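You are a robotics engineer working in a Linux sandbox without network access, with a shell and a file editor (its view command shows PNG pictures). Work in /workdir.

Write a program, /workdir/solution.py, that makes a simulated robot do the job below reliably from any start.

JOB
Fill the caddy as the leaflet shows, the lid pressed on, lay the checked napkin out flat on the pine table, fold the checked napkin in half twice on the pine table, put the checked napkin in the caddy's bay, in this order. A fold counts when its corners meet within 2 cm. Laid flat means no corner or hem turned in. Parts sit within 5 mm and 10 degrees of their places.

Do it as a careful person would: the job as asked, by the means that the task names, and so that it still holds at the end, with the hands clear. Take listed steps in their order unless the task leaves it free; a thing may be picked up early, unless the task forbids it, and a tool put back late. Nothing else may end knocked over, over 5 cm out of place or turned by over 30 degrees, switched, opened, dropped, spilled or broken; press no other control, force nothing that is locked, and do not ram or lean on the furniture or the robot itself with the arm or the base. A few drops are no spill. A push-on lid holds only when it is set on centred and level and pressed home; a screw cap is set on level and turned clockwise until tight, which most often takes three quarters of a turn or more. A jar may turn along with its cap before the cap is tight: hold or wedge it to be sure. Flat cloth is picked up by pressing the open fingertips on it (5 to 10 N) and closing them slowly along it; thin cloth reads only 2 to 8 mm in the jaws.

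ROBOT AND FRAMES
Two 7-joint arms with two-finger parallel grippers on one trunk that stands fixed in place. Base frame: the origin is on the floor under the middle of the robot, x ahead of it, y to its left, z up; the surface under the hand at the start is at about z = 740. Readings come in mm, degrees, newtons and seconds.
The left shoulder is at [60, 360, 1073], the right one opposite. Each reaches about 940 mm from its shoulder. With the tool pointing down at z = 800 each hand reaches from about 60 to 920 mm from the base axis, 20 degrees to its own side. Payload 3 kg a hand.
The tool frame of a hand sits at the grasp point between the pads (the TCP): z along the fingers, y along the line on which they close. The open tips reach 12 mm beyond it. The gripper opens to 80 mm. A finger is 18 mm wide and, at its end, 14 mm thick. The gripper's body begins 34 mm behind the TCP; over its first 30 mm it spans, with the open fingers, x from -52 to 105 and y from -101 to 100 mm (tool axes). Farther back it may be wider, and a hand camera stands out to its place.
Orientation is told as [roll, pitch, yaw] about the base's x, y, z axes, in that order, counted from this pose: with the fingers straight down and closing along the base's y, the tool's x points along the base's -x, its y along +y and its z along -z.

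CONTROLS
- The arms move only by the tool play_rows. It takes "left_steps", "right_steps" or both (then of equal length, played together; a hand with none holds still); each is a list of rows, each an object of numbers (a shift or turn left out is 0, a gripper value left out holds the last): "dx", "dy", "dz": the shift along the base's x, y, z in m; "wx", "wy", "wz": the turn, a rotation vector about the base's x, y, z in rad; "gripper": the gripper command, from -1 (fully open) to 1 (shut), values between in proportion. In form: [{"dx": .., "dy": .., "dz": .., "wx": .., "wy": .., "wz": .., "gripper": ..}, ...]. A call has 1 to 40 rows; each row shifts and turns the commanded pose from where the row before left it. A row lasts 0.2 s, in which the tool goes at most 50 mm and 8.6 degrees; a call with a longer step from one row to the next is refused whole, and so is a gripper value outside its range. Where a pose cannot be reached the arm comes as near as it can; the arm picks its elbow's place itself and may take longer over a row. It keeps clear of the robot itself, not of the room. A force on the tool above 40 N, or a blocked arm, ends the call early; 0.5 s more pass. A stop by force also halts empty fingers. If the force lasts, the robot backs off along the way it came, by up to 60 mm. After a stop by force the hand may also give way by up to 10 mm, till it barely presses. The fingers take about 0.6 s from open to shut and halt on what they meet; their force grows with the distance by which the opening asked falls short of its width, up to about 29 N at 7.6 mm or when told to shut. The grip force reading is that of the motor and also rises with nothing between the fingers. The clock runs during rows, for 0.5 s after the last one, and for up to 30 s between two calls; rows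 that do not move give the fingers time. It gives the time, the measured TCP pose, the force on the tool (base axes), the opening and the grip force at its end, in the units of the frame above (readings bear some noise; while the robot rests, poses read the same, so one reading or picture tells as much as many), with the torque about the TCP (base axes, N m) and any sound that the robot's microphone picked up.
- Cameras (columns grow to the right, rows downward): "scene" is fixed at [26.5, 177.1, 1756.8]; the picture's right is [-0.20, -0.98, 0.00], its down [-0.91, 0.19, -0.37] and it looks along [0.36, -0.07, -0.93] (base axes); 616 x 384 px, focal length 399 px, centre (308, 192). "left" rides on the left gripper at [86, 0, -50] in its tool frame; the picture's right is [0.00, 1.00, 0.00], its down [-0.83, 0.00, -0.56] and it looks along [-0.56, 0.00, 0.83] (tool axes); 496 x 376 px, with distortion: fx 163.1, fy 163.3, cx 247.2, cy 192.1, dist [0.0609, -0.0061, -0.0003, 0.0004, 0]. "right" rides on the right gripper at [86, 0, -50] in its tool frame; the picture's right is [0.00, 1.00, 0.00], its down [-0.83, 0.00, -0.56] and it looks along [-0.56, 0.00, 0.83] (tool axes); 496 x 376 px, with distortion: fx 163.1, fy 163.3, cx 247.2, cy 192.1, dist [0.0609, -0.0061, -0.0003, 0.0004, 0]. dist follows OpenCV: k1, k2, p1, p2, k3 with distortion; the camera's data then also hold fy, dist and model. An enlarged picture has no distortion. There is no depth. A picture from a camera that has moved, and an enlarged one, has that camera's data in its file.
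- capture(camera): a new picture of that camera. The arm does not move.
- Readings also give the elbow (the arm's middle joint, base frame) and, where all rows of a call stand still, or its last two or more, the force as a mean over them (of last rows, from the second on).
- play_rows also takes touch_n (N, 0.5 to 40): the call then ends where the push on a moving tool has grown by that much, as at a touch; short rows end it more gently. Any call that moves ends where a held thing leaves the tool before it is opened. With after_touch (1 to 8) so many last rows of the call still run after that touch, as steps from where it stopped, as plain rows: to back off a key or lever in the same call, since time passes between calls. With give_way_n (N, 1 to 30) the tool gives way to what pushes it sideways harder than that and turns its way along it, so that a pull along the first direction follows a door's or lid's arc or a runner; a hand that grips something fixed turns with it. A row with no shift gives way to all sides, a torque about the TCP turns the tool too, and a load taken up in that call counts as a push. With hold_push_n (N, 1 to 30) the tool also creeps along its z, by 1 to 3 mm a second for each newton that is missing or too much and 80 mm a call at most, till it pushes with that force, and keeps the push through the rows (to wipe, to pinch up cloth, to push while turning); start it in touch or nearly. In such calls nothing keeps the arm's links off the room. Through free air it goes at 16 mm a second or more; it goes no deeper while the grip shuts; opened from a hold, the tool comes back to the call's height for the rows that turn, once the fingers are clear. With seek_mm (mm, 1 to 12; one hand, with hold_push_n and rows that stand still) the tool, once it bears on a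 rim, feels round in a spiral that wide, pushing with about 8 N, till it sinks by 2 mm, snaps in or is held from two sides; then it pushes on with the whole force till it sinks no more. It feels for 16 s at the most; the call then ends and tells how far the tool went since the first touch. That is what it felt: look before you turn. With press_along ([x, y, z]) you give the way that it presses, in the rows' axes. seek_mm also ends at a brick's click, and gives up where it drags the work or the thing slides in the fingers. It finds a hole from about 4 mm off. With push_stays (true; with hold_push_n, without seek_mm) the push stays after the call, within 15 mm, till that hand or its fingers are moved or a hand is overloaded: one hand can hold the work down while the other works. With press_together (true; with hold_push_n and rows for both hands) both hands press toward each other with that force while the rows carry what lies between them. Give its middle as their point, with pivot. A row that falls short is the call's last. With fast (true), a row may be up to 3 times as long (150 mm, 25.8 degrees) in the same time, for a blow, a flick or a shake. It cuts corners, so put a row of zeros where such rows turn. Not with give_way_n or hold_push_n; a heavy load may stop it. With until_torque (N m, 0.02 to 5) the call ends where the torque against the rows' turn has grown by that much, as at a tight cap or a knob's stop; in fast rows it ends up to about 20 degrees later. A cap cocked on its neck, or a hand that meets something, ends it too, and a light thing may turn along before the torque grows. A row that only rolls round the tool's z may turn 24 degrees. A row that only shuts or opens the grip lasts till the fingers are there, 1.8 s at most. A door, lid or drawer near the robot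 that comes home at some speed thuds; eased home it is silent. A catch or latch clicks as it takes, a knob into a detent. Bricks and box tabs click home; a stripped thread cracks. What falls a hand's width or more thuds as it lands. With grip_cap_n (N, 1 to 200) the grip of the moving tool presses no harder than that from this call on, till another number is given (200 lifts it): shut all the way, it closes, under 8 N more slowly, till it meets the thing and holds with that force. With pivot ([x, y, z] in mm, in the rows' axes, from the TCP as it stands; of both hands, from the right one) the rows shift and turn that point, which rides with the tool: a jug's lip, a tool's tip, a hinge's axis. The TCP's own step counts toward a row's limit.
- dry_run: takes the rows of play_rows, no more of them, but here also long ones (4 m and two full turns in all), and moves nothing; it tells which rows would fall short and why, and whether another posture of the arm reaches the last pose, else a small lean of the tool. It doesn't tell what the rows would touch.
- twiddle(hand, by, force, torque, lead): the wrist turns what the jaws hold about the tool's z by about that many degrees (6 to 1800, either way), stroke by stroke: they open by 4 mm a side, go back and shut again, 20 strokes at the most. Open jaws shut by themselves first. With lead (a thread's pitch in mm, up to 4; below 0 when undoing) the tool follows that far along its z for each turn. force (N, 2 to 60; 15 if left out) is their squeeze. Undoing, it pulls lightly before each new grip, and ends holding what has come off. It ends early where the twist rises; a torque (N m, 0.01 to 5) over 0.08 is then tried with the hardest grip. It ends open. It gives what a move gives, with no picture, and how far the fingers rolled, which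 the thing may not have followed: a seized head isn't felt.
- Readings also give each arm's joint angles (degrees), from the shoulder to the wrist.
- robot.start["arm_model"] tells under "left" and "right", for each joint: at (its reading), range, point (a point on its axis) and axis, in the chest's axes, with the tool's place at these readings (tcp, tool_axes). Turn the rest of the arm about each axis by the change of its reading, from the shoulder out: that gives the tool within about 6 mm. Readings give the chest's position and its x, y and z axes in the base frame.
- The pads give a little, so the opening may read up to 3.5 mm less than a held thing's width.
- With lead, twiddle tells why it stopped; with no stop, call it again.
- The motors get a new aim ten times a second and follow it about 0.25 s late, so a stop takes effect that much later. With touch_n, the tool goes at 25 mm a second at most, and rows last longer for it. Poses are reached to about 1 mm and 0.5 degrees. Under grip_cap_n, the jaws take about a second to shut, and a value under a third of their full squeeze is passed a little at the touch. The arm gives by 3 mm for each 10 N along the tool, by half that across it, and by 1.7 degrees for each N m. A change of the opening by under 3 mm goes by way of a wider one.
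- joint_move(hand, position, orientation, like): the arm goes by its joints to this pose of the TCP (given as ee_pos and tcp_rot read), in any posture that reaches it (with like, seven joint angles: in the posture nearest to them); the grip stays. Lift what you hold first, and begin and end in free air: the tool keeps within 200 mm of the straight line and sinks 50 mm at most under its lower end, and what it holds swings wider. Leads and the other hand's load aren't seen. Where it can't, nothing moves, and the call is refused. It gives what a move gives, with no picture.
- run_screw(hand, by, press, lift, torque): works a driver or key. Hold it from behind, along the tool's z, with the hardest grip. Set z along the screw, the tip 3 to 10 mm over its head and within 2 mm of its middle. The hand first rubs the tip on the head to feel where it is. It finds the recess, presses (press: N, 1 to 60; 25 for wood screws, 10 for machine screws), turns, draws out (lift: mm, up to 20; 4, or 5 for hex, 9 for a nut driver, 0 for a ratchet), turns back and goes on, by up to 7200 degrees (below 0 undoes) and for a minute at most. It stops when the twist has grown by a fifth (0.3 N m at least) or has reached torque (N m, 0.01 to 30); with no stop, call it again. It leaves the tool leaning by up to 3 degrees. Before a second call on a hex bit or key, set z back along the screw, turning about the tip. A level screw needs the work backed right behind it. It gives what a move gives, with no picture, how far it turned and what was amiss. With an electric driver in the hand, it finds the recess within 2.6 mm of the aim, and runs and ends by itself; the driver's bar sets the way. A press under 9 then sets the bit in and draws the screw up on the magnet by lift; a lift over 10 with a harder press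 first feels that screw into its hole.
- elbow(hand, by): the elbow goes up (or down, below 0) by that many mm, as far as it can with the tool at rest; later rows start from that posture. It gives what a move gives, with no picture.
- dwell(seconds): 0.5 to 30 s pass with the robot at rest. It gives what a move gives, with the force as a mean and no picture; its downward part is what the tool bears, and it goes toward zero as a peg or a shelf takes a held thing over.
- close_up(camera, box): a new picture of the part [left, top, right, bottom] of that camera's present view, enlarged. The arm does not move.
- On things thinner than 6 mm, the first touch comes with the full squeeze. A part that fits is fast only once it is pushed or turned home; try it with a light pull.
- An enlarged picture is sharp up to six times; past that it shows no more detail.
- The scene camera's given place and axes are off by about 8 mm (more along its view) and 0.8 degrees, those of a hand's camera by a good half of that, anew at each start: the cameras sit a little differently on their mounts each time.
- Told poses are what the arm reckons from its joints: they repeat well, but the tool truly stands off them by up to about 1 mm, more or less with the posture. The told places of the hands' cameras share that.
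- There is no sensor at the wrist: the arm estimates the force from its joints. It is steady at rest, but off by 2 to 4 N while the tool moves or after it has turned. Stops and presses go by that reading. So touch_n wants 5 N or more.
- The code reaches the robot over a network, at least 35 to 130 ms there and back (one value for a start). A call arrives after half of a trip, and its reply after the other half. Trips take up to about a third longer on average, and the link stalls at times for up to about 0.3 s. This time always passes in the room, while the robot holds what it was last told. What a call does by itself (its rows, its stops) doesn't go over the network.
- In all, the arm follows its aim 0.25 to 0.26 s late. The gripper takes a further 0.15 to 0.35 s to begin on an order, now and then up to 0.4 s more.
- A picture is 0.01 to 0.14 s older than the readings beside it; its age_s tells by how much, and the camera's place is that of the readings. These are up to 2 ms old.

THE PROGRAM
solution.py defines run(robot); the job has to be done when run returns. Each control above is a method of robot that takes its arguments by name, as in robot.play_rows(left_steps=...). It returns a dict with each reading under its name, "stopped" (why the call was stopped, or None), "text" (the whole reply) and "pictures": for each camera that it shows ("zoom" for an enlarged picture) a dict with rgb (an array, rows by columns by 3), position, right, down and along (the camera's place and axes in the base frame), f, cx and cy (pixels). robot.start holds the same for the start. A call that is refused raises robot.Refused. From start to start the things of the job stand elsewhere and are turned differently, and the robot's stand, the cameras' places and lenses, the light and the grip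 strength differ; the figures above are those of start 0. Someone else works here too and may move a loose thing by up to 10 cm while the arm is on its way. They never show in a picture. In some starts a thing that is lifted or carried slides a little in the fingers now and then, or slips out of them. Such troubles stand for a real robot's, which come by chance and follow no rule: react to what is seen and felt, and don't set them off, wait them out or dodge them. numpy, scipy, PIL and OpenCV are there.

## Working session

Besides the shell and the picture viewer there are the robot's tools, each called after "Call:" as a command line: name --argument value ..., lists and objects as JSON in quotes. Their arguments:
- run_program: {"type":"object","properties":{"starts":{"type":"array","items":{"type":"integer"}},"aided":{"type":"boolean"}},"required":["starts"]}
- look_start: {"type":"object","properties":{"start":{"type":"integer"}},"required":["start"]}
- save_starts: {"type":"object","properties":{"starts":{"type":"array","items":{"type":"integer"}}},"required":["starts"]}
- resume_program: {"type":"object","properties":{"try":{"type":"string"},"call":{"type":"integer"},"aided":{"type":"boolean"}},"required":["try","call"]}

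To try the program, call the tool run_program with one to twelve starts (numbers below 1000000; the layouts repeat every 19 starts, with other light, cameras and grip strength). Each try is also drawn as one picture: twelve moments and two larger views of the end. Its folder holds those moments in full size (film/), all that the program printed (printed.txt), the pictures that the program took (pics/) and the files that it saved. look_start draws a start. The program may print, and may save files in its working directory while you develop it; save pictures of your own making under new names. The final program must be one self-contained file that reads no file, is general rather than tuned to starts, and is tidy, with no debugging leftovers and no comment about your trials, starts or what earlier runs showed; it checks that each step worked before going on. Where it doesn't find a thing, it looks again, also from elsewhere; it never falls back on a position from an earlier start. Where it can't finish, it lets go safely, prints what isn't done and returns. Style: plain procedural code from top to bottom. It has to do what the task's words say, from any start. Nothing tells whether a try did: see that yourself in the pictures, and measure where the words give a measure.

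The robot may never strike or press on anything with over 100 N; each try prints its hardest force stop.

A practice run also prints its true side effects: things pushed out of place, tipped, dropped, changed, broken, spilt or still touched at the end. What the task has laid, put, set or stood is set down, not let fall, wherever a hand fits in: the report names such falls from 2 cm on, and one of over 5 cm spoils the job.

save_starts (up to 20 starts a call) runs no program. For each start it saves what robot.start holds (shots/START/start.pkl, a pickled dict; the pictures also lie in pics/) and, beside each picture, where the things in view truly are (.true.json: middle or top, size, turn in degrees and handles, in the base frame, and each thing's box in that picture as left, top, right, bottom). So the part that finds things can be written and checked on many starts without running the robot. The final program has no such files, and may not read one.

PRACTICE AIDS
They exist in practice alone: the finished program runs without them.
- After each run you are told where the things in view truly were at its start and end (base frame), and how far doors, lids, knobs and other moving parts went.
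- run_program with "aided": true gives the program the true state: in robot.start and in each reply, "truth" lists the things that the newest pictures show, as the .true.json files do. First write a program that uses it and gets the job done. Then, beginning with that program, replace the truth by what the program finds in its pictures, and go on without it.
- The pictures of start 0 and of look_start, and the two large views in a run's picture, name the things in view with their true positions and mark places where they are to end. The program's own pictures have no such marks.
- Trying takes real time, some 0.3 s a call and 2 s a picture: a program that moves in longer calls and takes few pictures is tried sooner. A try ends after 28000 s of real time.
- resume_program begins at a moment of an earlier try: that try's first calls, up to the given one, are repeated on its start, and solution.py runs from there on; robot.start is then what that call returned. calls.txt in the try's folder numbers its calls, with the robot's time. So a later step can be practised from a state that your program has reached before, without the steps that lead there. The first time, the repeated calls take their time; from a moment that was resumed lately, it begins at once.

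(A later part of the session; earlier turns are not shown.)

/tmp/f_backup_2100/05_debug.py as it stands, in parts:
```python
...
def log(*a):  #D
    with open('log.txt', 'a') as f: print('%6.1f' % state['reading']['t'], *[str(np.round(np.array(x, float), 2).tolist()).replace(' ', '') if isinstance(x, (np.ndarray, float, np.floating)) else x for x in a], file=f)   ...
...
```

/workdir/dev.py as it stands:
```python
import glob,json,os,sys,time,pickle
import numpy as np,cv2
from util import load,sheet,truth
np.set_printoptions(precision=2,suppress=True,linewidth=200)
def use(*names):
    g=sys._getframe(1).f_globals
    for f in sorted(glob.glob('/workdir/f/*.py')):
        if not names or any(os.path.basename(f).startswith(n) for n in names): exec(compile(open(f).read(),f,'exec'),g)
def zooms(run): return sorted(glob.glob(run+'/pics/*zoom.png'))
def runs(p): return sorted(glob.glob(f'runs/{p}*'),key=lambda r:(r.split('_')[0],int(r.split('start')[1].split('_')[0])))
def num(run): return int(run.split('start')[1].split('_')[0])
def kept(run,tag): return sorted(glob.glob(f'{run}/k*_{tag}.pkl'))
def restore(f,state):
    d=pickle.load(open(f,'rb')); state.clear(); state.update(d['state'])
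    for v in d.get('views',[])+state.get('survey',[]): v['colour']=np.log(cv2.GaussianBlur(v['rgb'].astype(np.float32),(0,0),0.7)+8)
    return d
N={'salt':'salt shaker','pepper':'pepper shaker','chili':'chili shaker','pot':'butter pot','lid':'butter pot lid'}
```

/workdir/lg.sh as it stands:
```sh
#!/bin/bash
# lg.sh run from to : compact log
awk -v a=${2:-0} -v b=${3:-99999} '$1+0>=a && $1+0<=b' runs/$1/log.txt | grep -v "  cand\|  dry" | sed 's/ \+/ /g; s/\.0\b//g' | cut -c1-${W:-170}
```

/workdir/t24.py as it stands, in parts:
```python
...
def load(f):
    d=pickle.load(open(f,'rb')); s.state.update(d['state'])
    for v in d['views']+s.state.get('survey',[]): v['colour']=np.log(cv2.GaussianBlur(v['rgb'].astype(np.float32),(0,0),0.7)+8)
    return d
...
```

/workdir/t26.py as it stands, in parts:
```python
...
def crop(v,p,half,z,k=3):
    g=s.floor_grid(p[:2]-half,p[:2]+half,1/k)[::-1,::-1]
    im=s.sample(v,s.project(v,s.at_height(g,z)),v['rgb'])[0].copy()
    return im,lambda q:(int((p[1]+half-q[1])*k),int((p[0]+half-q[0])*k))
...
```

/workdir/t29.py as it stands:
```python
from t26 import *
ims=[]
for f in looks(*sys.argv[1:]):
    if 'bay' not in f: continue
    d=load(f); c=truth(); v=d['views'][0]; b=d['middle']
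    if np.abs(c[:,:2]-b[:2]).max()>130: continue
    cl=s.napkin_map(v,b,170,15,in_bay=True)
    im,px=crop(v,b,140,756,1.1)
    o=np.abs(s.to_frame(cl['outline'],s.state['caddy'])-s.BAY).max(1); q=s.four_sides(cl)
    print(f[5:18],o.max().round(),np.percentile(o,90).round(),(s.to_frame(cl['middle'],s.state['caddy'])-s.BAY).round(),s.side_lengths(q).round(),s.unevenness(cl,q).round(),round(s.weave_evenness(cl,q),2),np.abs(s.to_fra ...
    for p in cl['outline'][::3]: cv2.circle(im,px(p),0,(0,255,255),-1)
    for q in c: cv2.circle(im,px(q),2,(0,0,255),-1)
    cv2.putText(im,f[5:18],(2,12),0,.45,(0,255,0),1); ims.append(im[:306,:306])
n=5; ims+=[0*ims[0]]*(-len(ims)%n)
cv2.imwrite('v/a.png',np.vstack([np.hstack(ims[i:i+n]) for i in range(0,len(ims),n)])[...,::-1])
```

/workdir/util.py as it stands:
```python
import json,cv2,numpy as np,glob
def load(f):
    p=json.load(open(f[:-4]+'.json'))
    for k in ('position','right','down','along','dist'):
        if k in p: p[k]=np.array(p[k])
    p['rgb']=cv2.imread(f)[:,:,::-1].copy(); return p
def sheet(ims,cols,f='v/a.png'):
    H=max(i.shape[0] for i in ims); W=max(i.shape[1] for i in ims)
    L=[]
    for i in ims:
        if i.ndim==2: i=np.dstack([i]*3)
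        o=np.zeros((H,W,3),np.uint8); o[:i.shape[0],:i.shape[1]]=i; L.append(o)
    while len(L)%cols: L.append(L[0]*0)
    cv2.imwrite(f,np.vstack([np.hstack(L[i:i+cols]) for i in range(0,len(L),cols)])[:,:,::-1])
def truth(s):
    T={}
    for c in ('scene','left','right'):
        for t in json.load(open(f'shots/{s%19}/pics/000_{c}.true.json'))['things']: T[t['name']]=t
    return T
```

View /workdir/v/a.png

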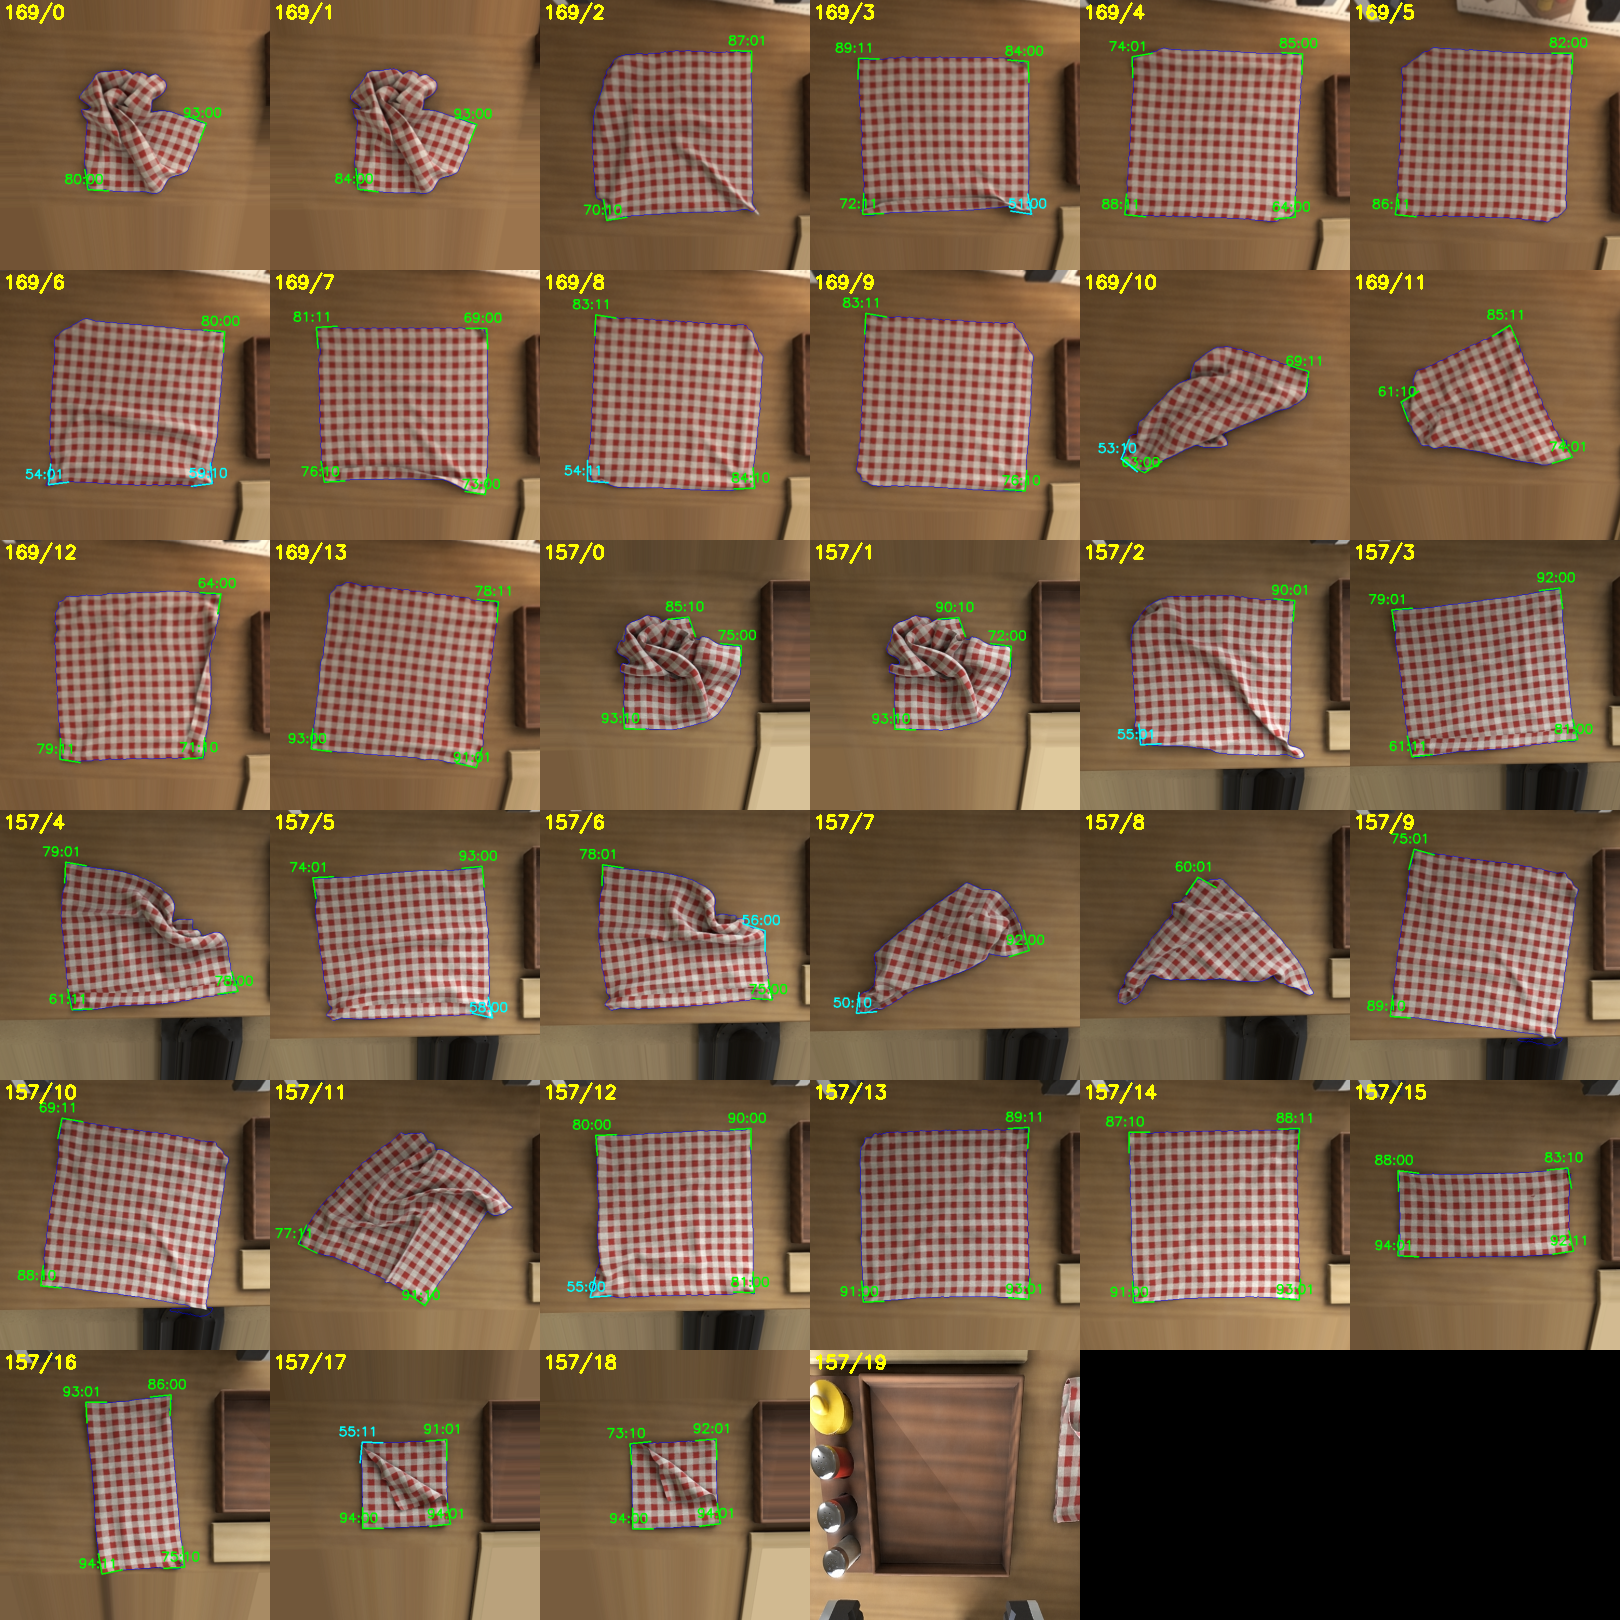

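```bash
cd /workdir && python3 - <<'E'
import re
from dev import runs
for r in runs('066')+runs('065'):
    L=open(r+'/log.txt').read().split('\n')
    for i,l in enumerate(L):
        m=re.search(r' pinch ([\d.]+) ([\d.]+) flat (\d+)',l)
        if m and int(m[3])>400 and (float(m[1])<0.9 or float(m[2])<0.9 or r.startswith('runs/066')):
            j=i
            while 'still left' not in L[j]: j-=1
            o={'L':[],'R':[]}
            for k in L[j:i]:
                for h in 'LR':
                    q=re.search(h+r'\[\s*([-\d.]+),\s*([-\d.]+),\s*([-\d.]+)\]\s*\[([^\]]*)\]\s*F\[\s*([-\d.]+),\s*([-\d.]+),\s*([-\d.]+)\]\s*g([\d.]+)',k)
                    if q and float(q[3])<760: o[h].append((float(q[1]),float(q[2]),float(q[3]),q[4],float(q[7]),float(q[8])))
            t=[k for k in L[:i] if 'TRUE look' in k][-1]
            import numpy as np
            c=np.array(eval(re.search(r'\[\[.*\]\]',t)[0]))
            s=''
            for h in 'LR':
                if not o[h]: continue
                p=np.array(o[h][0][:2]); k=np.argmin(np.linalg.norm(c[:,:2]-p,axis=1))
                s+=' | %s d%s z%d rot%s '%(h,(c[k,:2]-p).astype(int).tolist(),c[k,2]-740,o[h][0][3].replace(' ',''))+' '.join('%.1f/%.0f'%(x[2]-750,x[4]) for x in o[h])
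            print(r[5:].replace('_start','/'),m[1],m[2],s)
E
```

```text
066/152 1.9 2.2  | L d[3, 3] z16 rot-1.8,-0.1,-122.2 3.1/6 3.3/7 | R d[4, 30] z1 rot1.9,-0.2,57.8 4.1/8 4.0/5
066/152 1.9 1.6  | L d[5, 4] z3 rot-2.0,0.0,-95.3 3.3/4 3.5/3 | R d[3, -14] z1 rot2.0,0.0,84.7 3.3/6 3.5/4
066/155 0.0 0.0  | L d[2, 12] z1 rot-1.9,0.2,-89.4 2.1/4 2.4/6 | R d[4, -12] z1 rot1.6,-3.4,90.5 3.5/4 3.8/7
066/155 0.1 2.0  | L d[3, 11] z1 rot-1.6,-0.3,-89.5 2.1/3 2.4/5 | R d[4, -10] z1 rot1.9,-0.1,90.3 3.1/8 3.3/5
066/155 1.7 1.8  | L d[2, 11] z1 rot-1.7,0.0,-88.8 1.9/3 2.2/8 | R d[5, -6] z1 rot1.8,-0.3,90.9 3.3/7 3.4/5
066/156 1.7 1.7  | L d[-4, 12] z1 rot0.0,-0.1,-72.3 3.3/4 3.3/10 | R d[6, -10] z2 rot0.0,0.1,123.3 2.5/1 2.5/3
066/156 1.7 1.7  | L d[14, -13] z32 rot-0.3,0.1,-58.8 4.7/9 5.1/6 | R d[-8, -13] z4 rot0.2,0.0,55.0 3.4/4 3.5/3
066/156 0.0 1.7  | L d[13, 0] z1 rot-1.8,0.1,-176.7 3.4/8 3.5/7 | R d[-9, -4] z7 rot1.7,0.1,3.8 3.4/7 3.6/6
066/156 0.0 1.7  | L d[13, -2] z1 rot-1.7,0.0,-176.5 3.2/6 3.5/7 | R d[-9, -1] z11 rot1.8,-0.1,3.3 3.4/8 3.5/7
066/156 1.7 1.7  | L d[12, -1] z1 rot-1.8,0.1,-176.6 3.0/8 3.6/8 | R d[-9, 0] z11 rot1.8,0.0,3.7 3.3/7 3.5/7
066/157 2.0 1.2  | L d[-14, 23] z1 rot-1.7,-0.2,-85.0 4.2/6 4.3/6 | R d[3, -13] z1 rot1.8,-7.9,94.3 4.5/8 4.5/6
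066/157 1.4 2.3  | L d[8, 4] z5 rot-1.8,-0.1,-135.8 4.0/9 6.7/10 | R d[-7, -11] z5 rot1.7,-0.1,44.2 3.1/5 2.8/6
066/157 2.0 1.7  | L d[-9, 19] z1 rot0.1,-0.1,-88.0 3.4/8 3.7/3 3.4/6 3.4/6 | R d[-14, -2] z5 rot0.1,0.1,11.2 3.6/2 3.7/-4 3.6/-1
066/157 1.7 1.7  | L d[12, -4] z5 rot-1.8,-0.1,-178.8 3.3/7 3.4/6 | R d[-21, -1] z7 rot1.9,0.0,1.4 3.3/6 6.7/13
066/160 2.3 1.6  | L d[3, 10] z1 rot-2.0,0.0,-90.9 4.0/7 4.0/4 | R d[4, -12] z1 rot1.4,-6.3,88.7 4.6/5 5.1/3
066/160 2.0 9.0  | L d[-22, -27] z15 rot-1.9,-0.1,-77.4 3.8/10 4.5/9 | R d[5, -12] z3 rot1.7,0.2,102.6 3.7/4 4.0/4
066/160 2.0 2.3  | L d[1, 0] z16 rot-1.6,0.2,-134.8 3.5/8 3.9/8 | R d[-4, -14] z4 rot1.8,0.0,45.4 3.7/6 3.3/7
066/162 1.8 2.2  | L d[-5, 9] z1 rot0.1,-0.1,-59.8 3.6/9 3.6/7 | R d[6, 17] z1 rot-0.2,-0.5,80.3 3.8/13 3.8/13
066/162 2.0 0.0  | L d[3, 11] z1 rot-1.6,0.0,-88.6 3.1/4 3.8/5 | R d[5, -12] z1 rot1.1,0.2,91.2 3.3/12 3.5/12
066/162 1.5 2.0  | L d[7, 0] z10 rot-1.9,0.0,179.3 3.3/5 5.2/8 | R d[-16, 14] z1 rot2.0,0.2,-0.6 3.5/6 4.0/6
066/162 0.0 0.0 
066/162 0.0 0.0 
066/162 0.0 0.0 
066/162 0.0 0.0 
066/164 1.7 7.1  | L d[-2, 12] z2 rot0.0,0.0,-76.0 3.7/7 3.7/8 | R d[2, 17] z1 rot0.0,-0.3,68.2 3.8/4 3.9/7
066/164 2.0 2.4  | L d[10, -2] z3 rot-1.7,-0.1,-174.3 3.3/12 3.5/10 | R d[-27, 18] z14 rot1.8,-0.1,6.0 3.2/4 3.9/5
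066/166 2.3 1.9  | L d[-3, 5] z1 rot-1.7,0.1,-107.7 3.1/9 3.2/7 | R d[-1, -7] z12 rot1.9,-0.2,72.0 3.5/6 3.3/6
066/166 1.8 0.0  | L d[0, 12] z3 rot-1.5,0.2,-78.9 3.0/5 3.2/6 | R d[5, -12] z1 rot1.9,0.1,101.0 3.4/8 3.6/6
066/166 1.8 2.2  | L d[0, 10] z5 rot-1.7,0.0,-80.0 2.9/5 3.3/6 | R d[6, -14] z1 rot1.7,-0.1,99.7 3.3/8 3.5/7
066/167 2.2 1.6  | L d[6, -38] z24 rot-1.9,0.1,-79.2 3.2/5 3.9/4 | R d[-1, -5] z1 rot1.8,-0.2,100.8 3.9/4 9.6/9
066/167 0.0 1.9  | L d[11, 3] z1 rot-1.4,-0.1,-138.1 4.1/10 3.8/6 | R d[-8, -8] z3 rot1.6,-0.2,41.9 3.5/7 3.7/6
066/167 0.0 2.2  | L d[13, 2] z1 rot-1.7,-0.2,-137.9 4.1/10 3.9/5 | R d[-11, -10] z10 rot1.9,-0.1,42.3 3.7/6 3.7/7
066/167 0.0 2.2  | L d[14, 1] z1 rot-1.6,0.1,-137.4 4.4/9 3.8/4 | R d[-7, -12] z11 rot1.8,-0.4,42.8 3.5/8 3.7/9
066/167 0.0 2.0  | L d[13, 2] z1 rot-1.6,0.1,-137.4 4.0/8 3.9/3 | R d[-9, -9] z14 rot1.7,-0.2,42.9 3.4/7 3.6/7
066/167 0.0 2.2  | L d[14, 2] z1 rot-1.6,0.0,-136.5 4.2/9 3.8/4 | R d[-13, -14] z10 rot1.8,-0.2,43.7 3.8/7 3.7/5
066/168 1.7 2.0  | L d[-4, 11] z1 rot0.1,0.1,-68.4 3.3/11 3.3/5 | R d[5, -12] z1 rot-0.1,0.0,117.8 3.6/6 3.6/4
066/168 0.0 2.0  | L d[16, -1] z1 rot-1.8,0.2,-178.2 3.1/5 3.5/7 | R d[-9, -3] z3 rot1.7,-0.2,1.7 3.2/7 3.6/9
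066/168 1.7 2.0  | L d[2, 13] z2 rot-1.8,0.2,-90.1 3.1/8 3.1/6 | R d[10, -12] z1 rot1.7,-0.2,89.6 3.3/6 3.6/5
066/169 1.9 2.6  | L d[13, -3] z1 rot-1.5,-0.1,-179.4 3.2/7 3.5/8 | R d[-20, -9] z15 rot2.2,-0.1,1.0 3.7/8 5.4/13
066/169 1.6 2.2  | L d[2, 11] z8 rot-1.6,0.1,-91.2 3.1/7 3.5/7 | R d[-3, -3] z19 rot1.5,-6.5,88.2 4.2/8 4.6/6
066/169 2.2 1.9  | L d[-10, -12] z1 rot-1.7,-0.1,-89.1 3.3/8 3.8/8 | R d[3, -11] z9 rot1.6,0.0,90.7 2.9/5 3.2/3
066/169 2.2 1.9  | L d[11, -4] z8 rot-2.0,0.1,-179.1 3.2/7 3.4/7 | R d[-10, -2] z2 rot1.6,0.1,1.0 3.1/9 3.2/8
066/169 1.9 2.2  | L d[10, 0] z9 rot-1.8,-0.1,-155.4 3.3/7 3.3/8 | R d[24, 3] z6 rot2.0,-0.1,25.1 3.1/6 3.6/8
066/169 1.6 1.9  | L d[8, -1] z8 rot-1.6,0.1,173.7 3.2/8 3.6/5 | R d[-3, 36] z2 rot2.1,-0.1,-6.5 3.3/7 3.8/8
065/123 2.1 0.0  | L d[4, 10] z1 rot-1.7,0.0,-96.5 3.3/3 3.4/5 | R d[1, -13] z1 rot1.7,-4.5,83.0 3.7/5 4.2/2
065/124 0.0 0.0  | L d[3, 15] z1 rot-1.8,0.0,-89.6 3.3/9 3.4/6 | R d[6, -5] z1 rot1.9,-14.8,90.2 5.1/8 4.9/4
065/130 2.0 0.0  | L d[1, 14] z1 rot-2.0,0.1,-91.6 3.7/6 3.5/4 | R d[5, -8] z1 rot1.7,-14.9,88.0 4.6/8 4.7/3
065/136 1.8 0.0  | L d[-50, -84] z14 rot-2.0,0.0,-85.6 2.6/3 3.1/4 | R d[6, -11] z1 rot1.6,-0.2,94.2 4.6/8 4.2/5
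065/136 0.0 1.5  | L d[15, 2] z1 rot-2.1,0.0,-157.6 2.8/3 2.7/0 | R d[2, -6] z5 rot2.0,0.0,22.0 3.5/5 3.6/6
```

```bash
cd /workdir && W=330 ./lg.sh 066_start160 372 397 | cut -c1-330 | tail -18; echo; W=300 ./lg.sh 066_start162 680 712 | tail -14
```

```text
 373.1 #260 L[396.5,430.6,753.5][1.7,-0.1,-90.7] F[2.5,2.1,1.8] g25.4 j-7,19,4 {'stops so far': '1, the hardest at 40 N'}
 378.9 #261 L[400.7,430,753.5][2,-0.2,-90.6] F[1,0.4,3.3] g17.6 j-7,20,5 {'stops so far': '1, the hardest at 40 N'}
 381.4 #262 L[404.7,430.1,753.5][2.2,-0.1,-90.6] F[1.5,0.9,1.6] g8.6 j-7,20,4 row 2 (left hand): the held thing left the tool {'stops so far': '1, the hardest at 40 N', 'stopped in row 2 (left hand)': 'the held thing left the tool; the commanded pose is now the measured one'}
 382.2 #263 {'stops so far': '1, the hardest at 40 N'}
 383.2 #264 {'stops so far': '1, the hardest at 40 N'}
 389.1 #265 L[409.1,430.3,753.6][2.3,-0.1,-90.6] F[0.2,1.1,5.7] g2 j-6,20,3 {'stops so far': '1, the hardest at 40 N'}
 390.6 #266 R[393.7,131.6,753.9][-1.8,0,89.7] F[0.3,-0.1,-0.2] g25.7 j39,40,15 {'stops so far': '1, the hardest at 40 N'}
 391.8 #267 R[398.1,131,753.9][-1.8,0,89.7] F[0.1,-0.2,-1.3] g16.8 j39,40,15 {'stops so far': '1, the hardest at 40 N'}
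 393.2 #268 R[402.4,131.2,754.3][-1.9,0,89.7] F[-0.7,-0.4,1.7] g8.2 j39,40,15 {'stops so far': '1, the hardest at 40 N'}
 394.5 #269 R[406.1,131.8,754.4][-1.9,0,89.7] F[0.3,2.1,1.1] g2 j38,40,15 {'stops so far': '1, the hardest at 40 N'}
 395.5 #270 {'stops so far': '1, the hardest at 40 N'}
 396.6 #271 L[409.8,430.1,768.7][2.2,-0.1,-90.6] F[2,1,-0.4] g2 j0,16,-2 R[406.8,131.5,769.2][-1.9,0,89.8] F[1,-0.8,-1.2] g2 j38,38,15 {'stops so far': '1, the hardest at 40 N'}
 396.6 pinch 2 2 flat 340

 691.2 #478 L[475,416,779.7][-1.9,0.1,-52.7] F[2.6,1.6,-1.2] g0 j-34,20,21 R[652.3,174.8,796][1.9,-12.9,126.9] F[0.5,2.7,3.8] g0 j34,77,13 {'stops so far': '5, the hardest at 41 N'}
 691.2 pinch 0 0 flat 418
 692.6 #479 L[475,416,779.7][-1.9,0.1,-52.7] F[2.3,1.5,-0.9] g24 j-34,20,21 R[652.1,174.9,796.8][1.9,-12.9,126.9] F[0.6,3.2,4.4] g24 j34,77,13 {'stops so far': '5, the hardest at 41 N'}
 693.9 #480 L[474.6,415.5,850.1][-1.9,0.1,-52.7] F[1.5,2,-1] g24 j-43,6,34 R[652.5,174.9,849.3][1.9,-12.9,126.9] F[1.5,4.2,3] g24 j33,70,13 {'stops so far': '5, the hardest at 41 N'}
 699.4 #481 R[401.2,-539.3,1050.2][0.1,0.1,-10.2] F[0.8,-3.7,-4.1] g79.6 j-8,-28,-18 {'stops so far': '5, the hardest at 41 N'}
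 701.5 #482 L[540.5,219.8,1038.7][0.1,15,0.2] F[2.3,3.4,-1] g80.1 j-29,3,45 {'stops so far': '5, the hardest at 41 N'}
 701.5 TRUE look [[410,3,745],[466,240,740],[466,412,741],[665,166,746]] 0.61 766
 701.5 corners 470,429>-91:83/10 385,359>-11:81/00 668,169>163:70/00 409,0>81:47/01
 701.5 pairs 60f:470,429-661,166 42f:668,169-410,7 41f:467,421-668,169 35n:385,359-423,32
 704.7 #489 L[476.3,415.3,820.2][-2.2,-0.3,-53.5] F[1.4,2.1,0] g80.1 j-41,12,30 {'stops so far': '5, the hardest at 41 N'}
 705.4 #490 L[475.2,415.1,820.1][-2.2,-0.3,-53.4] F[2.5,1.2,-1] g80.1 j-41,12,30 {'stops so far': '5, the hardest at 41 N'}
 710.2 #491 R[654.5,173.9,819.5][2,-11.6,126.3] F[1.9,3.3,4.2] g79.6 j34,74,14 {'stops so far': '5, the hardest at 41 N'}
 710.2 still left 91 [5,9.22,13.94]
 710.2 still right 93 [3.16,4.17,6.7]
```

```bash
cd /workdir && python3 - <<'E'
import re,numpy as np
from dev import runs
for r in runs('048')+runs('066'):
    L=open(r+'/log.txt').read().split('\n')
    for i,l in enumerate(L):
        if 'TRUE landed' in l:
            c=np.array(eval(re.search(r'\[\[.*\]\]',l)[0]),float)
            k=i
            while 'TRUE look' not in L[k]: k+=1
            d=np.array(eval(re.search(r'\[\[.*\]\]',L[k])[0]),float)
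            j=i
            while 'TRUE drawn' not in L[j]: j-=1
            e=np.array(eval(re.search(r'\[\[.*\]\]',L[j])[0]),float)
            o=np.argsort(e[:,0]); near=sorted(o[:2],key=lambda k:-e[k,1]); far=sorted(o[2:],key=lambda k:-e[k,1])
            two=abs(e[near[0],1]-e[near[1],1])<100 or abs(e[far[0],1]-e[far[1],1])<100
            if two: continue
            s=''
            for h,n,f in zip('LR',near,far):
                for q in L[i-1:j:-1]:
                    m=re.search(h+r'\[([^\]]*)\]\[([^\]]*)\]',q)
                    if m: break
                p=np.array(eval(m[1])); rot=eval(m[2]); lean=abs(rot[0]); tip=p[0]-12*np.sin(np.radians(lean))
                s+=' | %s lean %2d tip-far %4.0f far moved %2d final %3d dy: held %3d tip %3d fin %3d'%(h,lean,tip-c[f,0],d[f,0]-c[f,0],d[n,0]-d[f,0],c[n,1]-p[1],p[1]-c[f,1],d[n,1]-d[f,1])
            a=e[far[0]]-e[far[1]]
            print(r[5:].replace('_start','/'),'ang %3.0f'%np.degrees(np.arctan2(-a[0],a[1])),s)
E
```

```text
048/76 ang   4  | L lean 20 tip-far  -24 far moved  0 final -30 dy: held   3 tip -13 fin -12 | R lean  2 tip-far  -26 far moved -1 final -30 dy: held  -8 tip  13 fin   2
048/78 ang  -6  | L lean 20 tip-far  -15 far moved  7 final  -1 dy: held  13 tip  -1 fin   8 | R lean 19 tip-far  -18 far moved  0 final  -1 dy: held  -9 tip  14 fin   3
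048/81 ang  -9  | L lean 19 tip-far  -24 far moved  0 final   1 dy: held  11 tip  -6 fin   4 | R lean 20 tip-far  -20 far moved  2 final   1 dy: held  -7 tip  12 fin   1
048/83 ang   4  | L lean 20 tip-far  -19 far moved  1 final   3 dy: held   8 tip -14 fin  -4 | R lean  0 tip-far  -24 far moved -1 final  13 dy: held -10 tip  15 fin   2
048/83 ang  -2  | L lean 20 tip-far  -24 far moved  1 final -13 dy: held  -4 tip  -8 fin -14 | R lean  7 tip-far  -30 far moved  1 final  -8 dy: held -11 tip   7 fin  -6
048/85 ang  -1  | L lean 19 tip-far  -24 far moved  0 final   0 dy: held  10 tip  -9 fin   2 | R lean 20 tip-far  -22 far moved  2 final  -7 dy: held   0 tip  11 fin  10
048/86 ang  -5  | L lean 20 tip-far  -21 far moved  0 final  -1 dy: held   3 tip   0 fin   2 | R lean 20 tip-far  -24 far moved  2 final  -2 dy: held  -6 tip   6 fin   0
048/87 ang   2  | L lean 20 tip-far  -20 far moved  0 final  -7 dy: held  16 tip  -8 fin   9 | R lean 17 tip-far  -20 far moved  1 final -11 dy: held   0 tip   1 fin   0
048/89 ang  -5  | L lean 20 tip-far  -23 far moved  0 final  -2 dy: held  11 tip  -9 fin   1 | R lean 14 tip-far  -19 far moved  0 final  -1 dy: held  -5 tip  15 fin   7
048/94 ang   8  | L lean 19 tip-far  -25 far moved  1 final -12 dy: held   7 tip -18 fin  -8 | R lean 13 tip-far  -29 far moved  2 final -12 dy: held -13 tip  13 fin   0
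066/152 ang  -1  | L lean 19 tip-far  -18 far moved  0 final  -7 dy: held  13 tip  -8 fin   8 | R lean  5 tip-far  -18 far moved  0 final  14 dy: held  -8 tip  18 fin   3
066/152 ang   5  | L lean 20 tip-far  -23 far moved  3 final  -2 dy: held  -2 tip -10 fin  -1 | R lean  0 tip-far  -20 far moved  1 final  11 dy: held   0 tip   3 fin   5
066/155 ang  -1  | L lean 19 tip-far  -15 far moved  5 final  -6 dy: held   9 tip  -4 fin   3 | R lean 20 tip-far  -20 far moved  0 final   0 dy: held  -2 tip  15 fin  11
066/156 ang  -3  | L lean 19 tip-far  -22 far moved  1 final  -5 dy: held   7 tip  -5 fin  11 | R lean 17 tip-far  -18 far moved  0 final  14 dy: held  -2 tip  16 fin   8
066/157 ang   1  | L lean 20 tip-far  -18 far moved  4 final   6 dy: held   9 tip  -5 fin   3 | R lean 10 tip-far  -17 far moved -1 final   5 dy: held -11 tip  19 fin   8
066/160 ang  -4  | L lean 20 tip-far  -21 far moved  0 final  -3 dy: held   9 tip  -5 fin   1 | R lean 19 tip-far  -25 far moved  2 final   2 dy: held  -3 tip  14 fin   3
066/160 ang  -2  | L lean 20 tip-far  -22 far moved  5 final -14 dy: held   4 tip   5 fin  -6 | R lean 17 tip-far  -18 far moved  0 final  11 dy: held  -4 tip  15 fin   6
066/162 ang  -8  | L lean 20 tip-far  -25 far moved  2 final  -3 dy: held   0 tip  -6 fin  -3 | R lean 20 tip-far  -15 far moved  0 final  10 dy: held  -9 tip  17 fin   4
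066/164 ang  -8  | L lean 19 tip-far  -21 far moved  0 final  -4 dy: held   8 tip  -8 fin   2 | R lean 20 tip-far  -17 far moved  1 final -19 dy: held -11 tip  17 fin   6
066/166 ang   6  | L lean 20 tip-far  -25 far moved  1 final   3 dy: held  -1 tip -11 fin  -5 | R lean  5 tip-far  -21 far moved  0 final   5 dy: held  -4 tip   0 fin  -9
066/167 ang  -1  | L lean 20 tip-far  -19 far moved  1 final  -6 dy: held   5 tip  -7 fin   8 | R lean  8 tip-far  -19 far moved  0 final  16 dy: held  -9 tip  20 fin  12
066/168 ang   1  | L lean 20 tip-far  -19 far moved  1 final  -4 dy: held  16 tip -10 fin   7 | R lean 19 tip-far  -17 far moved  0 final   3 dy: held  -7 tip  15 fin   6
```

```bash
cd /workdir && cat > t32.py <<'E'
import re,sys,numpy as np
from dev import runs
T=lambda l: np.array(eval(re.search(r'\[\[.*\]\]',l)[0]),float)+[.5,.5,0]
acc={}
for r in sum((runs(a) for a in sys.argv[1:]),[]):
    L=open(r+'/log.txt').read().split('\n')
    for i,l in enumerate(L):
        if 'TRUE aimed' in l:
            hs=[k for k in range(i) if ' hems ' in L[k]][-4:]
            lk=[k for k in range(hs[0]) if 'TRUE look' in L[k]][-1]
            ld=[k for k in range(i,len(L)) if 'TRUE landed' in L[k]][0]
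            c0,c1,c2=T(L[lk]),T(L[i]),T(L[ld])
            P=[np.array(eval(re.search(r'\[[^\]]*\]',L[k])[0])) for k in hs]
            two=np.linalg.norm(P[0]-P[1])<220
            s=''
            for n,(p,c) in enumerate(zip(P,(c0,c0,c1,c1))):
                d=np.linalg.norm(c[:,:2]-p,axis=1)+(c[:,2]>775)*99; k=np.argmin(d)
                if d[k]<40:
                    s+=' %s %3.0f,%3.0f z%-2d'%(('nL','nR','fL','fR')[n],*(p-c[k,:2]),c[k,2]-740); acc.setdefault((two,n),[]).append([*(p-c[k,:2]),c[k,2]-740])
                    if n>1: s+=' mv%2.0f,%2.0f'%tuple(c2[k,:2]-c[k,:2])
            if not two: print(r[5:].replace('_start','/'),'F2' if two else 'F1',s)
for k in sorted(acc): a=np.array(acc[k]); print(k,len(a),a.mean(0).round(1),a.std(0).round(1),'slope',np.polyfit(a[:,2],a[:,:2],1)[0].round(2) if a[:,2].std()>0 else 0)
E
python3 t32.py 048 066
```

```text
048/76 F1  nL   1, -3 z1  nR   2, -2 z5  fL   3,  2 z1  mv 6, 1 fR  -2, -0 z1  mv 0, 0
048/78 F1  nL   0,  1 z1  nR  -0, -1 z7  fL   8,  4 z15 mv 1, 0 fR   2,  2 z2  mv 0, 0
048/81 F1  nL   4, -3 z6  nR   4, -6 z1  fL  -1,  2 z4  mv 0,-1 fR   5, -2 z10 mv 5,-1
048/83 F1  nL   0,  1 z1  nR  -0, -5 z16 fL   2,  1 z6  mv 1, 0 fR  -1,  2 z1  mv 1, 0
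048/83 F1  nL   2,  1 z1  nR   0,  3 z4  fL  -2, -2 z1  mv 0,-2 fR  -1, -4 z12 mv 7,-1
048/85 F1  nL   3, -0 z10 nR   1, -5 z1  fL  -3, -1 z1  mv 0, 0 fR   3,  3 z5  mv 3, 0
048/86 F1  nL   0,  2 z12 nR  -7, -5 z13 fL  -1, -1 z8  mv-1,-6 fR   8, -6 z14 mv10,-5
048/87 F1  nL  -3, -7 z4  nR   2, -6 z1  fL   2,  1 z8  mv 2, 1 fR   1, -7 z5  mv 0, 0
048/89 F1  nL  -0, -0 z7  nR   0, -6 z8  fL  -1,  1 z1  mv 0, 0 fR   2,  3 z1  mv 2, 1
048/94 F1  nL  -1,  2 z10 nR   1, -1 z11 fL   2, -3 z1  mv 8,-1 fR  -1, -1 z1  mv 6,-1
066/152 F1  nL  -0, -5 z4  nR   1,  3 z3  fL  -0,  3 z1  mv 0, 0 fR   1,  2 z1  mv 0, 0
066/152 F1  nL  -5,  9 z5  nR  -1, -3 z1  fL   3, -4 z10 mv 9, 1 fR  -1, -3 z1  mv-1, 3
066/155 F1  nL  -1,  2 z1  nR  -6,-11 z11 fL   8, -1 z16 mv 5, 1 fR  -2,  4 z2  mv 1, 2
066/156 F1  nL   2, -1 z1  nR   3, -1 z5  fL  -0,  3 z1  mv 3, 0 fR   1,  1 z1  mv 0, 0
066/157 F1  nL   1, -0 z1  nR   2, -1 z5  fL   1,  2 z7  mv 0, 0 fR   1,  5 z10 mv 0, 0
066/160 F1  nL   3,  2 z9  nR  -6, -8 z13 fL  -3,  0 z1  mv-1,-1 fR   5, -1 z1  mv12, 0
066/160 F1  nL   2,  4 z1  nR   1, -1 z5  fL   2, 13 z18 mv 5, 0 fR   0,  1 z2  mv 0, 0
066/162 F1  nL   2,  1 z7  nR   4,  2 z1  fL   2,  0 z1  mv 8, 0 fR   2,  0 z5  mv 0, 1
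066/164 F1  nL   3,  3 z9  nR -13,  1 z1  fL  -2, -0 z2  mv 0, 0 fR   2, -2 z1  mv 2, 0
066/166 F1  nL  -8,  8 z17 nR   1, -0 z1  fL   2, -7 z6  mv 9, 3 fR  -1, -7 z2  mv 1, 0
066/167 F1  nL  -1, -2 z2  nR   5,  0 z4  fL   1,  4 z1  mv 2, 0 fR  -0,  3 z1  mv 0, 0
066/168 F1  nL  -2, -0 z1  nR  -2, -3 z15 fL  -0, -3 z4  mv 0, 0 fR   2,  1 z1  mv 0, 0
(np.False_, 0) 22 [-0.   0.6  5. ] [2.8 3.6 4.5] slope [-0.15  0.32]
(np.False_, 1) 22 [-0.2 -2.6  6. ] [4.2 3.5 4.9] slope [-0.27 -0.3 ]
(np.False_, 2) 22 [1.  0.7 5.2] [2.9 3.8 5.3] slope [0.38 0.25]
(np.False_, 3) 22 [ 1.2 -0.2  3.6] [2.4 3.4 4. ] slope [ 0.29 -0.26]
(np.True_, 1) 21 [-2.5 -1.7  3.6] [3.6 2.7 3.7] slope [-0.25  0.17]
(np.True_, 3) 21 [ 2.3 -2.3  4.9] [3.6 2.8 4. ] slope [0.43 0.08]
```

```bash
cd /workdir && python3 t29.py 066_start155 066_start164 066_start168 066_start160 066_start167; grep -a "in bay" runs/066_*/log.txt | cut -c1-120; for r in 155 164 168 160 167; do grep -a "QUAD" runs/066_start$r/log.txt | tail -n 30 | grep -A0 " 0\.2[456] " | tail -2 | cut -c1-150; done
```

```text
066_start155/ 106.0 99.0 [ 6. 11.] [163. 163. 163. 157.] 7.0 0.71 101.0 14.0
066_start160/ 111.0 104.0 [ 4. 17.] [159. 162. 163. 157.] 12.0 0.74 103.0 24.0
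066_start160/ 111.0 104.0 [ 5. 17.] [159. 162. 164. 157.] 11.0 0.74 103.0 24.0
066_start164/ 105.0 98.0 [ 4. 11.] [158. 163. 162. 158.] 8.0 0.77 97.0 26.0
066_start167/ 121.0 111.0 [-38.  18.] [183.  95. 185. 164.] 19.0 0.01 63.0 38.0
066_start167/ 120.0 111.0 [-39.  18.] [185.  93. 184. 164.] 19.0 0.01 63.0 38.0
066_start168/ 109.0 101.0 [ 7. 13.] [160. 161. 165. 158.] 5.0 0.85 104.0 18.0
runs/066_start155/log.txt: 626.2 in bay 105.67 [5.6,10.54]
runs/066_start160/log.txt: 550.6 in bay 111.29 [4.24,17.02]
runs/066_start164/log.txt: 501.2 in bay 104.77 [3.67,10.8]
runs/066_start167/log.txt: 511.0 in bay 120.97 [-38.44,17.6]
runs/066_start168/log.txt: 529.2 in bay 109.47 [7.18,12.94]
 605.6 QUAD [[414.0,87.0],[417.0,250.0],[577.0,250.0],[574.0,89.0]] [163.0,160.0,161.0,160.0] [2.0,2.0,4.0,0.0] 4.68 0.25 weave 0.89
 626.2 QUAD [[426.0,-196.0],[386.0,-38.0],[545.0,-3.0],[580.0,-162.0]] [163.0,163.0,163.0,157.0] [7.0,4.0,2.0,1.0] 6.83 0.25 weave 0.71
 481.2 QUAD [[518.0,185.0],[512.0,347.0],[673.0,347.0],[681.0,188.0]] [162.0,161.0,159.0,163.0] [1.0,6.0,4.0,2.0] 5.82 0.25 weave 0.87
 501.2 QUAD [[524.0,-98.0],[486.0,56.0],[645.0,94.0],[679.0,-64.0]] [158.0,163.0,162.0,158.0] [8.0,3.0,6.0,3.0] 7.71 0.25 weave 0.77
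 507.9 QUAD [[463.0,39.0],[466.0,204.0],[624.0,202.0],[624.0,39.0]] [165.0,158.0,163.0,161.0] [1.0,4.0,2.0,0.0] 3.69 0.26 weave 0.91
 529.2 QUAD [[472.0,-244.0],[434.0,-89.0],[589.0,-48.0],[627.0,-208.0]] [160.0,161.0,165.0,158.0] [5.0,2.0,4.0,0.0] 4.84 0.25 weave 0.85
 877.6 QUAD [[434.0,161.0],[479.0,315.0],[632.0,268.0],[582.0,114.0]] [161.0,160.0,162.0,155.0] [4.0,1.0,1.0,5.0] 5.31 0.25 weave 0.45
 902.2 QUAD [[462.0,143.0],[462.0,303.0],[626.0,301.0],[621.0,144.0]] [161.0,164.0,157.0,159.0] [1.0,2.0,5.0,1.0] 5.31 0.25 weave 0.33
 455.6 QUAD [[454.0,161.0],[441.0,321.0],[604.0,333.0],[613.0,168.0]] [161.0,164.0,165.0,160.0] [2.0,1.0,4.0,3.0] 4.5 0.26 weave 0.51
 487.5 QUAD [[454.0,161.0],[441.0,322.0],[604.0,333.0],[614.0,168.0]] [161.0,164.0,165.0,160.0] [2.0,2.0,4.0,4.0] 4.49 0.26 weave 0.52
```

View /workdir/v/a.png

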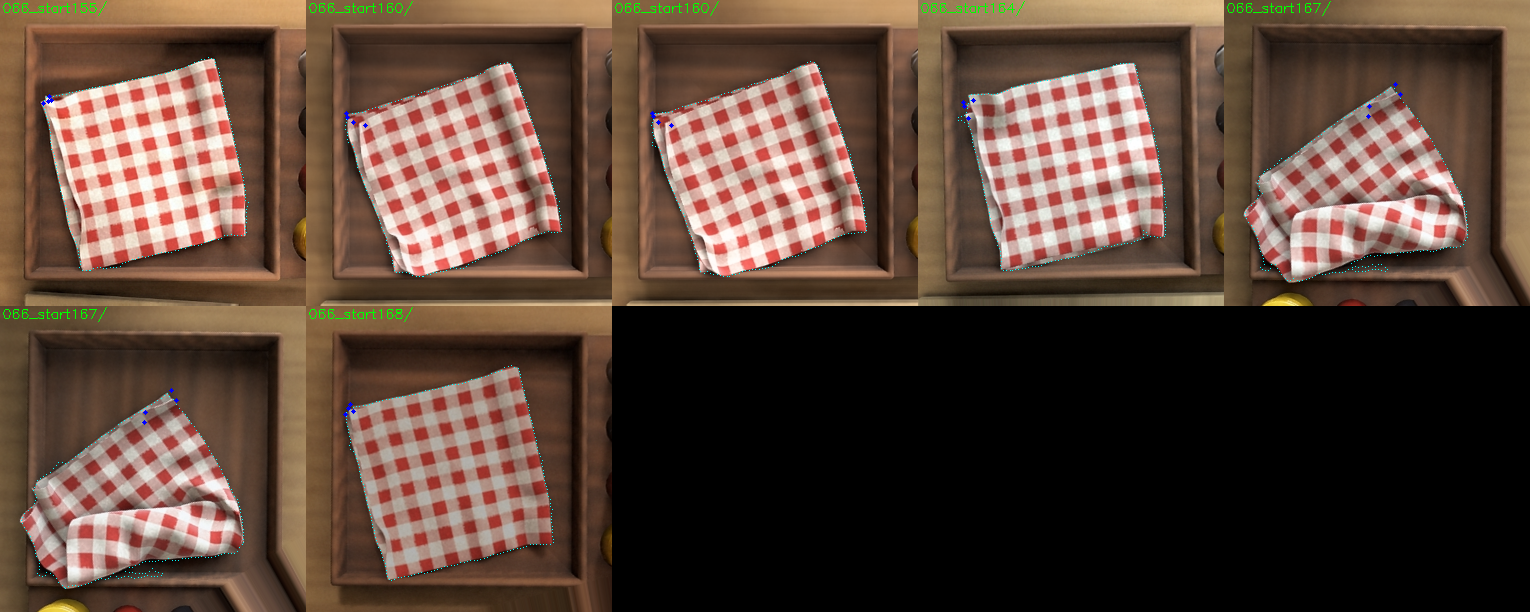

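```bash
cd /workdir && W=210 ./lg.sh 066_start167 455 512 | sed "s/{'stops so far[^}]*}//" | grep -v "TRUE\|QUAD" | cut -c1-200| tail -32; python3 - <<'E'
import glob,json,os
import numpy as np
seen={}
for d in sorted(glob.glob('/workdir/shots/*'),key=lambda s:int(os.path.basename(s))):
    n=int(os.path.basename(d))
    if n%19 in seen: continue
    f=glob.glob(d+'/pics/*scene.true.json')
    if not f: continue
    T=json.load(open(f[0])); T=T if isinstance(T,list) else T.get('things',T)
    seen[n%19]=1
    cad=[t for t in T if t['name']=='supper caddy' or t['name'].endswith('caddy')][0]; c=np.array(cad['centre'][:2])
    s=''
    for t in T:
        if 'centre' in t and not any(k in t['name'] for k in ('shaker','pot','caddy','napkin','table')):
            p=np.array(t['centre'][:2])-c
            if p[1]>-100 and p[1]<700 and p[0]>-100 and p[0]<600: s+=' %s%s%s'%(t['name'][:9],p.astype(int).tolist(),[int(x) for x in t.get('size',[])])
    print(n,c.astype(int),s.replace(', ',','))
E
```

```text
 461.9 still left 751 [6,7,18]
 463 #321 L[527,243.2,850.1][-0.2,0,-86.1] F[1.5,-0.3,-2.8] g79.7 j-18,14,30 
 465.7 #322 L[563,246.9,1038.4][-0.1,15.1,0] F[0.1,-2.2,-2.6] g79.7 j-13,5,25 
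 469.1 #325 L[528.5,246.1,820.2][0,-0.2,-86.4] F[1.2,-2.1,0.3] g79.7 j-15,19,26 
 469.1 still left 741 [6,7,17.72]
 470.3 #327 L[528,245.8,850.1][0,-0.2,-86.2] F[0.4,-0.5,-1.3] g79.7 j-18,14,30 
 473 #328 L[563.2,245.7,1037.7][0.5,15.2,0.3] F[0.1,-2.2,-1.4] g79.7 j-12,5,25 
 476.3 #331 L[528.9,246.7,820][-0.2,-0.1,-86.1] F[0,-1.2,-0.5] g79.7 j-15,19,25 
 476.3 still left 736 [5.1,6.71,17.09]
 477.4 #333 L[528.3,246.7,850][-0.2,-0.2,-86] F[0.6,-0.1,-1.8] g79.7 j-17,14,29 
 480.2 #334 L[563.1,246.6,1039.2][-0.1,15,0.2] F[0.5,-1.6,-1.1] g79.7 j-12,5,24 
 483.6 #337 L[528.3,246.7,819.8][0.1,0.2,-86.3] F[0.9,-0.5,-0.4] g79.7 j-12,18,23 
 483.6 still left 733 [6,7,18]
 484.8 #339 L[528.4,247,850][0.1,0.2,-86.3] F[2,1.1,-2] g79.7 j-14,14,26 
 487.5 #340 L[563.4,246,1039.2][0.4,15.2,0.4] F[-1.3,-2.4,-3.7] g79.7 j-9,5,21 
 489.8 #343 L[475.6,168.7,820.3][1.6,-0.2,3.8] F[1.2,-2,-1] g79.7 j-1,16,23 
 489.8 still left 244 [2,3,3]
 491.8 #345 L[475.2,169.3,763.5][2.2,0,4.3] F[-1.2,-2.5,-2.4] g37.7 j5,25,15 
 494 #346 L[476.1,168.7,754.1][2.4,-0.1,4.3] F[0.6,-0.6,7.2] g37.9 j6,27,13 
 494 press 1.09
 495.3 #347 
 495.3 press 0.1
 497.9 #348 L[475,193.5,755.6][1.9,-0.3,4.1] F[-1.4,-4.1,8.3] g3.4 j4,26,12 
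 498.8 #349 
 499.8 #350 L[473.8,195.7,766.3][2.1,-0.1,4.2] F[-0.5,-1.9,-0.6] g3 j2,24,14 
 499.8 pinch 3 flat 457
 499.8 3 80
 506 #352 L[577.5,-130.2,768.7][-12,0.1,-20.5] F[0.7,-1.3,-0.1] g2.9 j16,57,30 
 507.5 #353 L[578.6,-130.4,768.8][-12,0.1,-20.5] F[0.6,-0.8,-2] g23.9 j16,57,30 
 509.1 #354 L[578.3,-130,849.5][-12,0.1,-20.5] F[-0.2,-1.1,-2.6] g23.9 j14,48,33 
 511 #355 L[662.9,-50.1,968.6][0.2,20,29.9] F[-0.1,-3.1,-2.7] g80 j14,49,26 
 511 in bay 120.97 [-38.44,17.6]
0 [495 -41] 
1 [ 545 -141] 
2 [595 -91] 
3 [ 495 -141] 
4 [ 544 -106] 
5 [586 -82] 
6 [ 548 -150] 
7 [545 -41] 
8 [545 -91] 
9 [ 547 -180] 
10 [ 543 -201] 
11 [ 539 -142] 
12 [595 -41] 
13 [495   9] 
14 [595 -91] 
15 [595 -71] 
16 [ 545 -191] 
17 [546 -88] 
18 [ 547 -158] 
```

```bash
cd /workdir && python3 - <<'E'
import glob,json,os
import numpy as np
seen={}
for d in sorted(glob.glob('/workdir/shots/*'),key=lambda s:int(os.path.basename(s))):
    n=int(os.path.basename(d))
    if n%19 in seen: continue
    f=glob.glob(d+'/pics/*scene.true.json')
    if not f: continue
    T=json.load(open(f[0])); T=T if isinstance(T,list) else T.get('things',T)
    seen[n%19]=1
    cad=[t for t in T if t['name'].endswith('caddy')][0]; c=np.array(cad['centre'][:2])
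    s=''
    for t in T:
        if not any(k in t['name'] for k in ('shaker','pot','caddy','napkin')):
            p=t.get('centre') or t.get('middle') or t.get('top')
            s+=' %s%s%s'%(t['name'][:9],(np.array(p[:2])-c).astype(int).tolist() if p else list(t),[int(x) for x in t.get('size',[])])
    if n<8 or n==15: print(n,c.astype(int),s.replace(', ',','))
E
```

```text
0 [495 -41]  pine tabl[150,291][1220,780]
1 [ 545 -141]  pine tabl[150,291][1220,780]
2 [595 -91]  pine tabl[150,291][1220,780]
3 [ 495 -141]  pine tabl[150,291][1220,780]
4 [ 544 -106]  pine tabl[151,306][1220,780]
5 [586 -82]  pine tabl[159,282][1220,780]
6 [ 548 -150]  pine tabl[147,300][1220,780]
7 [545 -41]  pine tabl[150,291][1220,780]
15 [595 -71]  pine tabl[100,221][1220,780]
```

```bash
cd /workdir && python3 - <<'E'
from PIL import Image
import glob
W=Image.new('RGB',(400*4,250*5))
for n in range(19):
    f=glob.glob('/workdir/shots/%d/pics/*scene.png'%n)
    if f: W.paste(Image.open(f[0]).crop((90,20,530,295)).resize((400,250)),(400*(n%4),250*(n//4)))
W.save('v/a.png')
E
```

```text
(no output)
```

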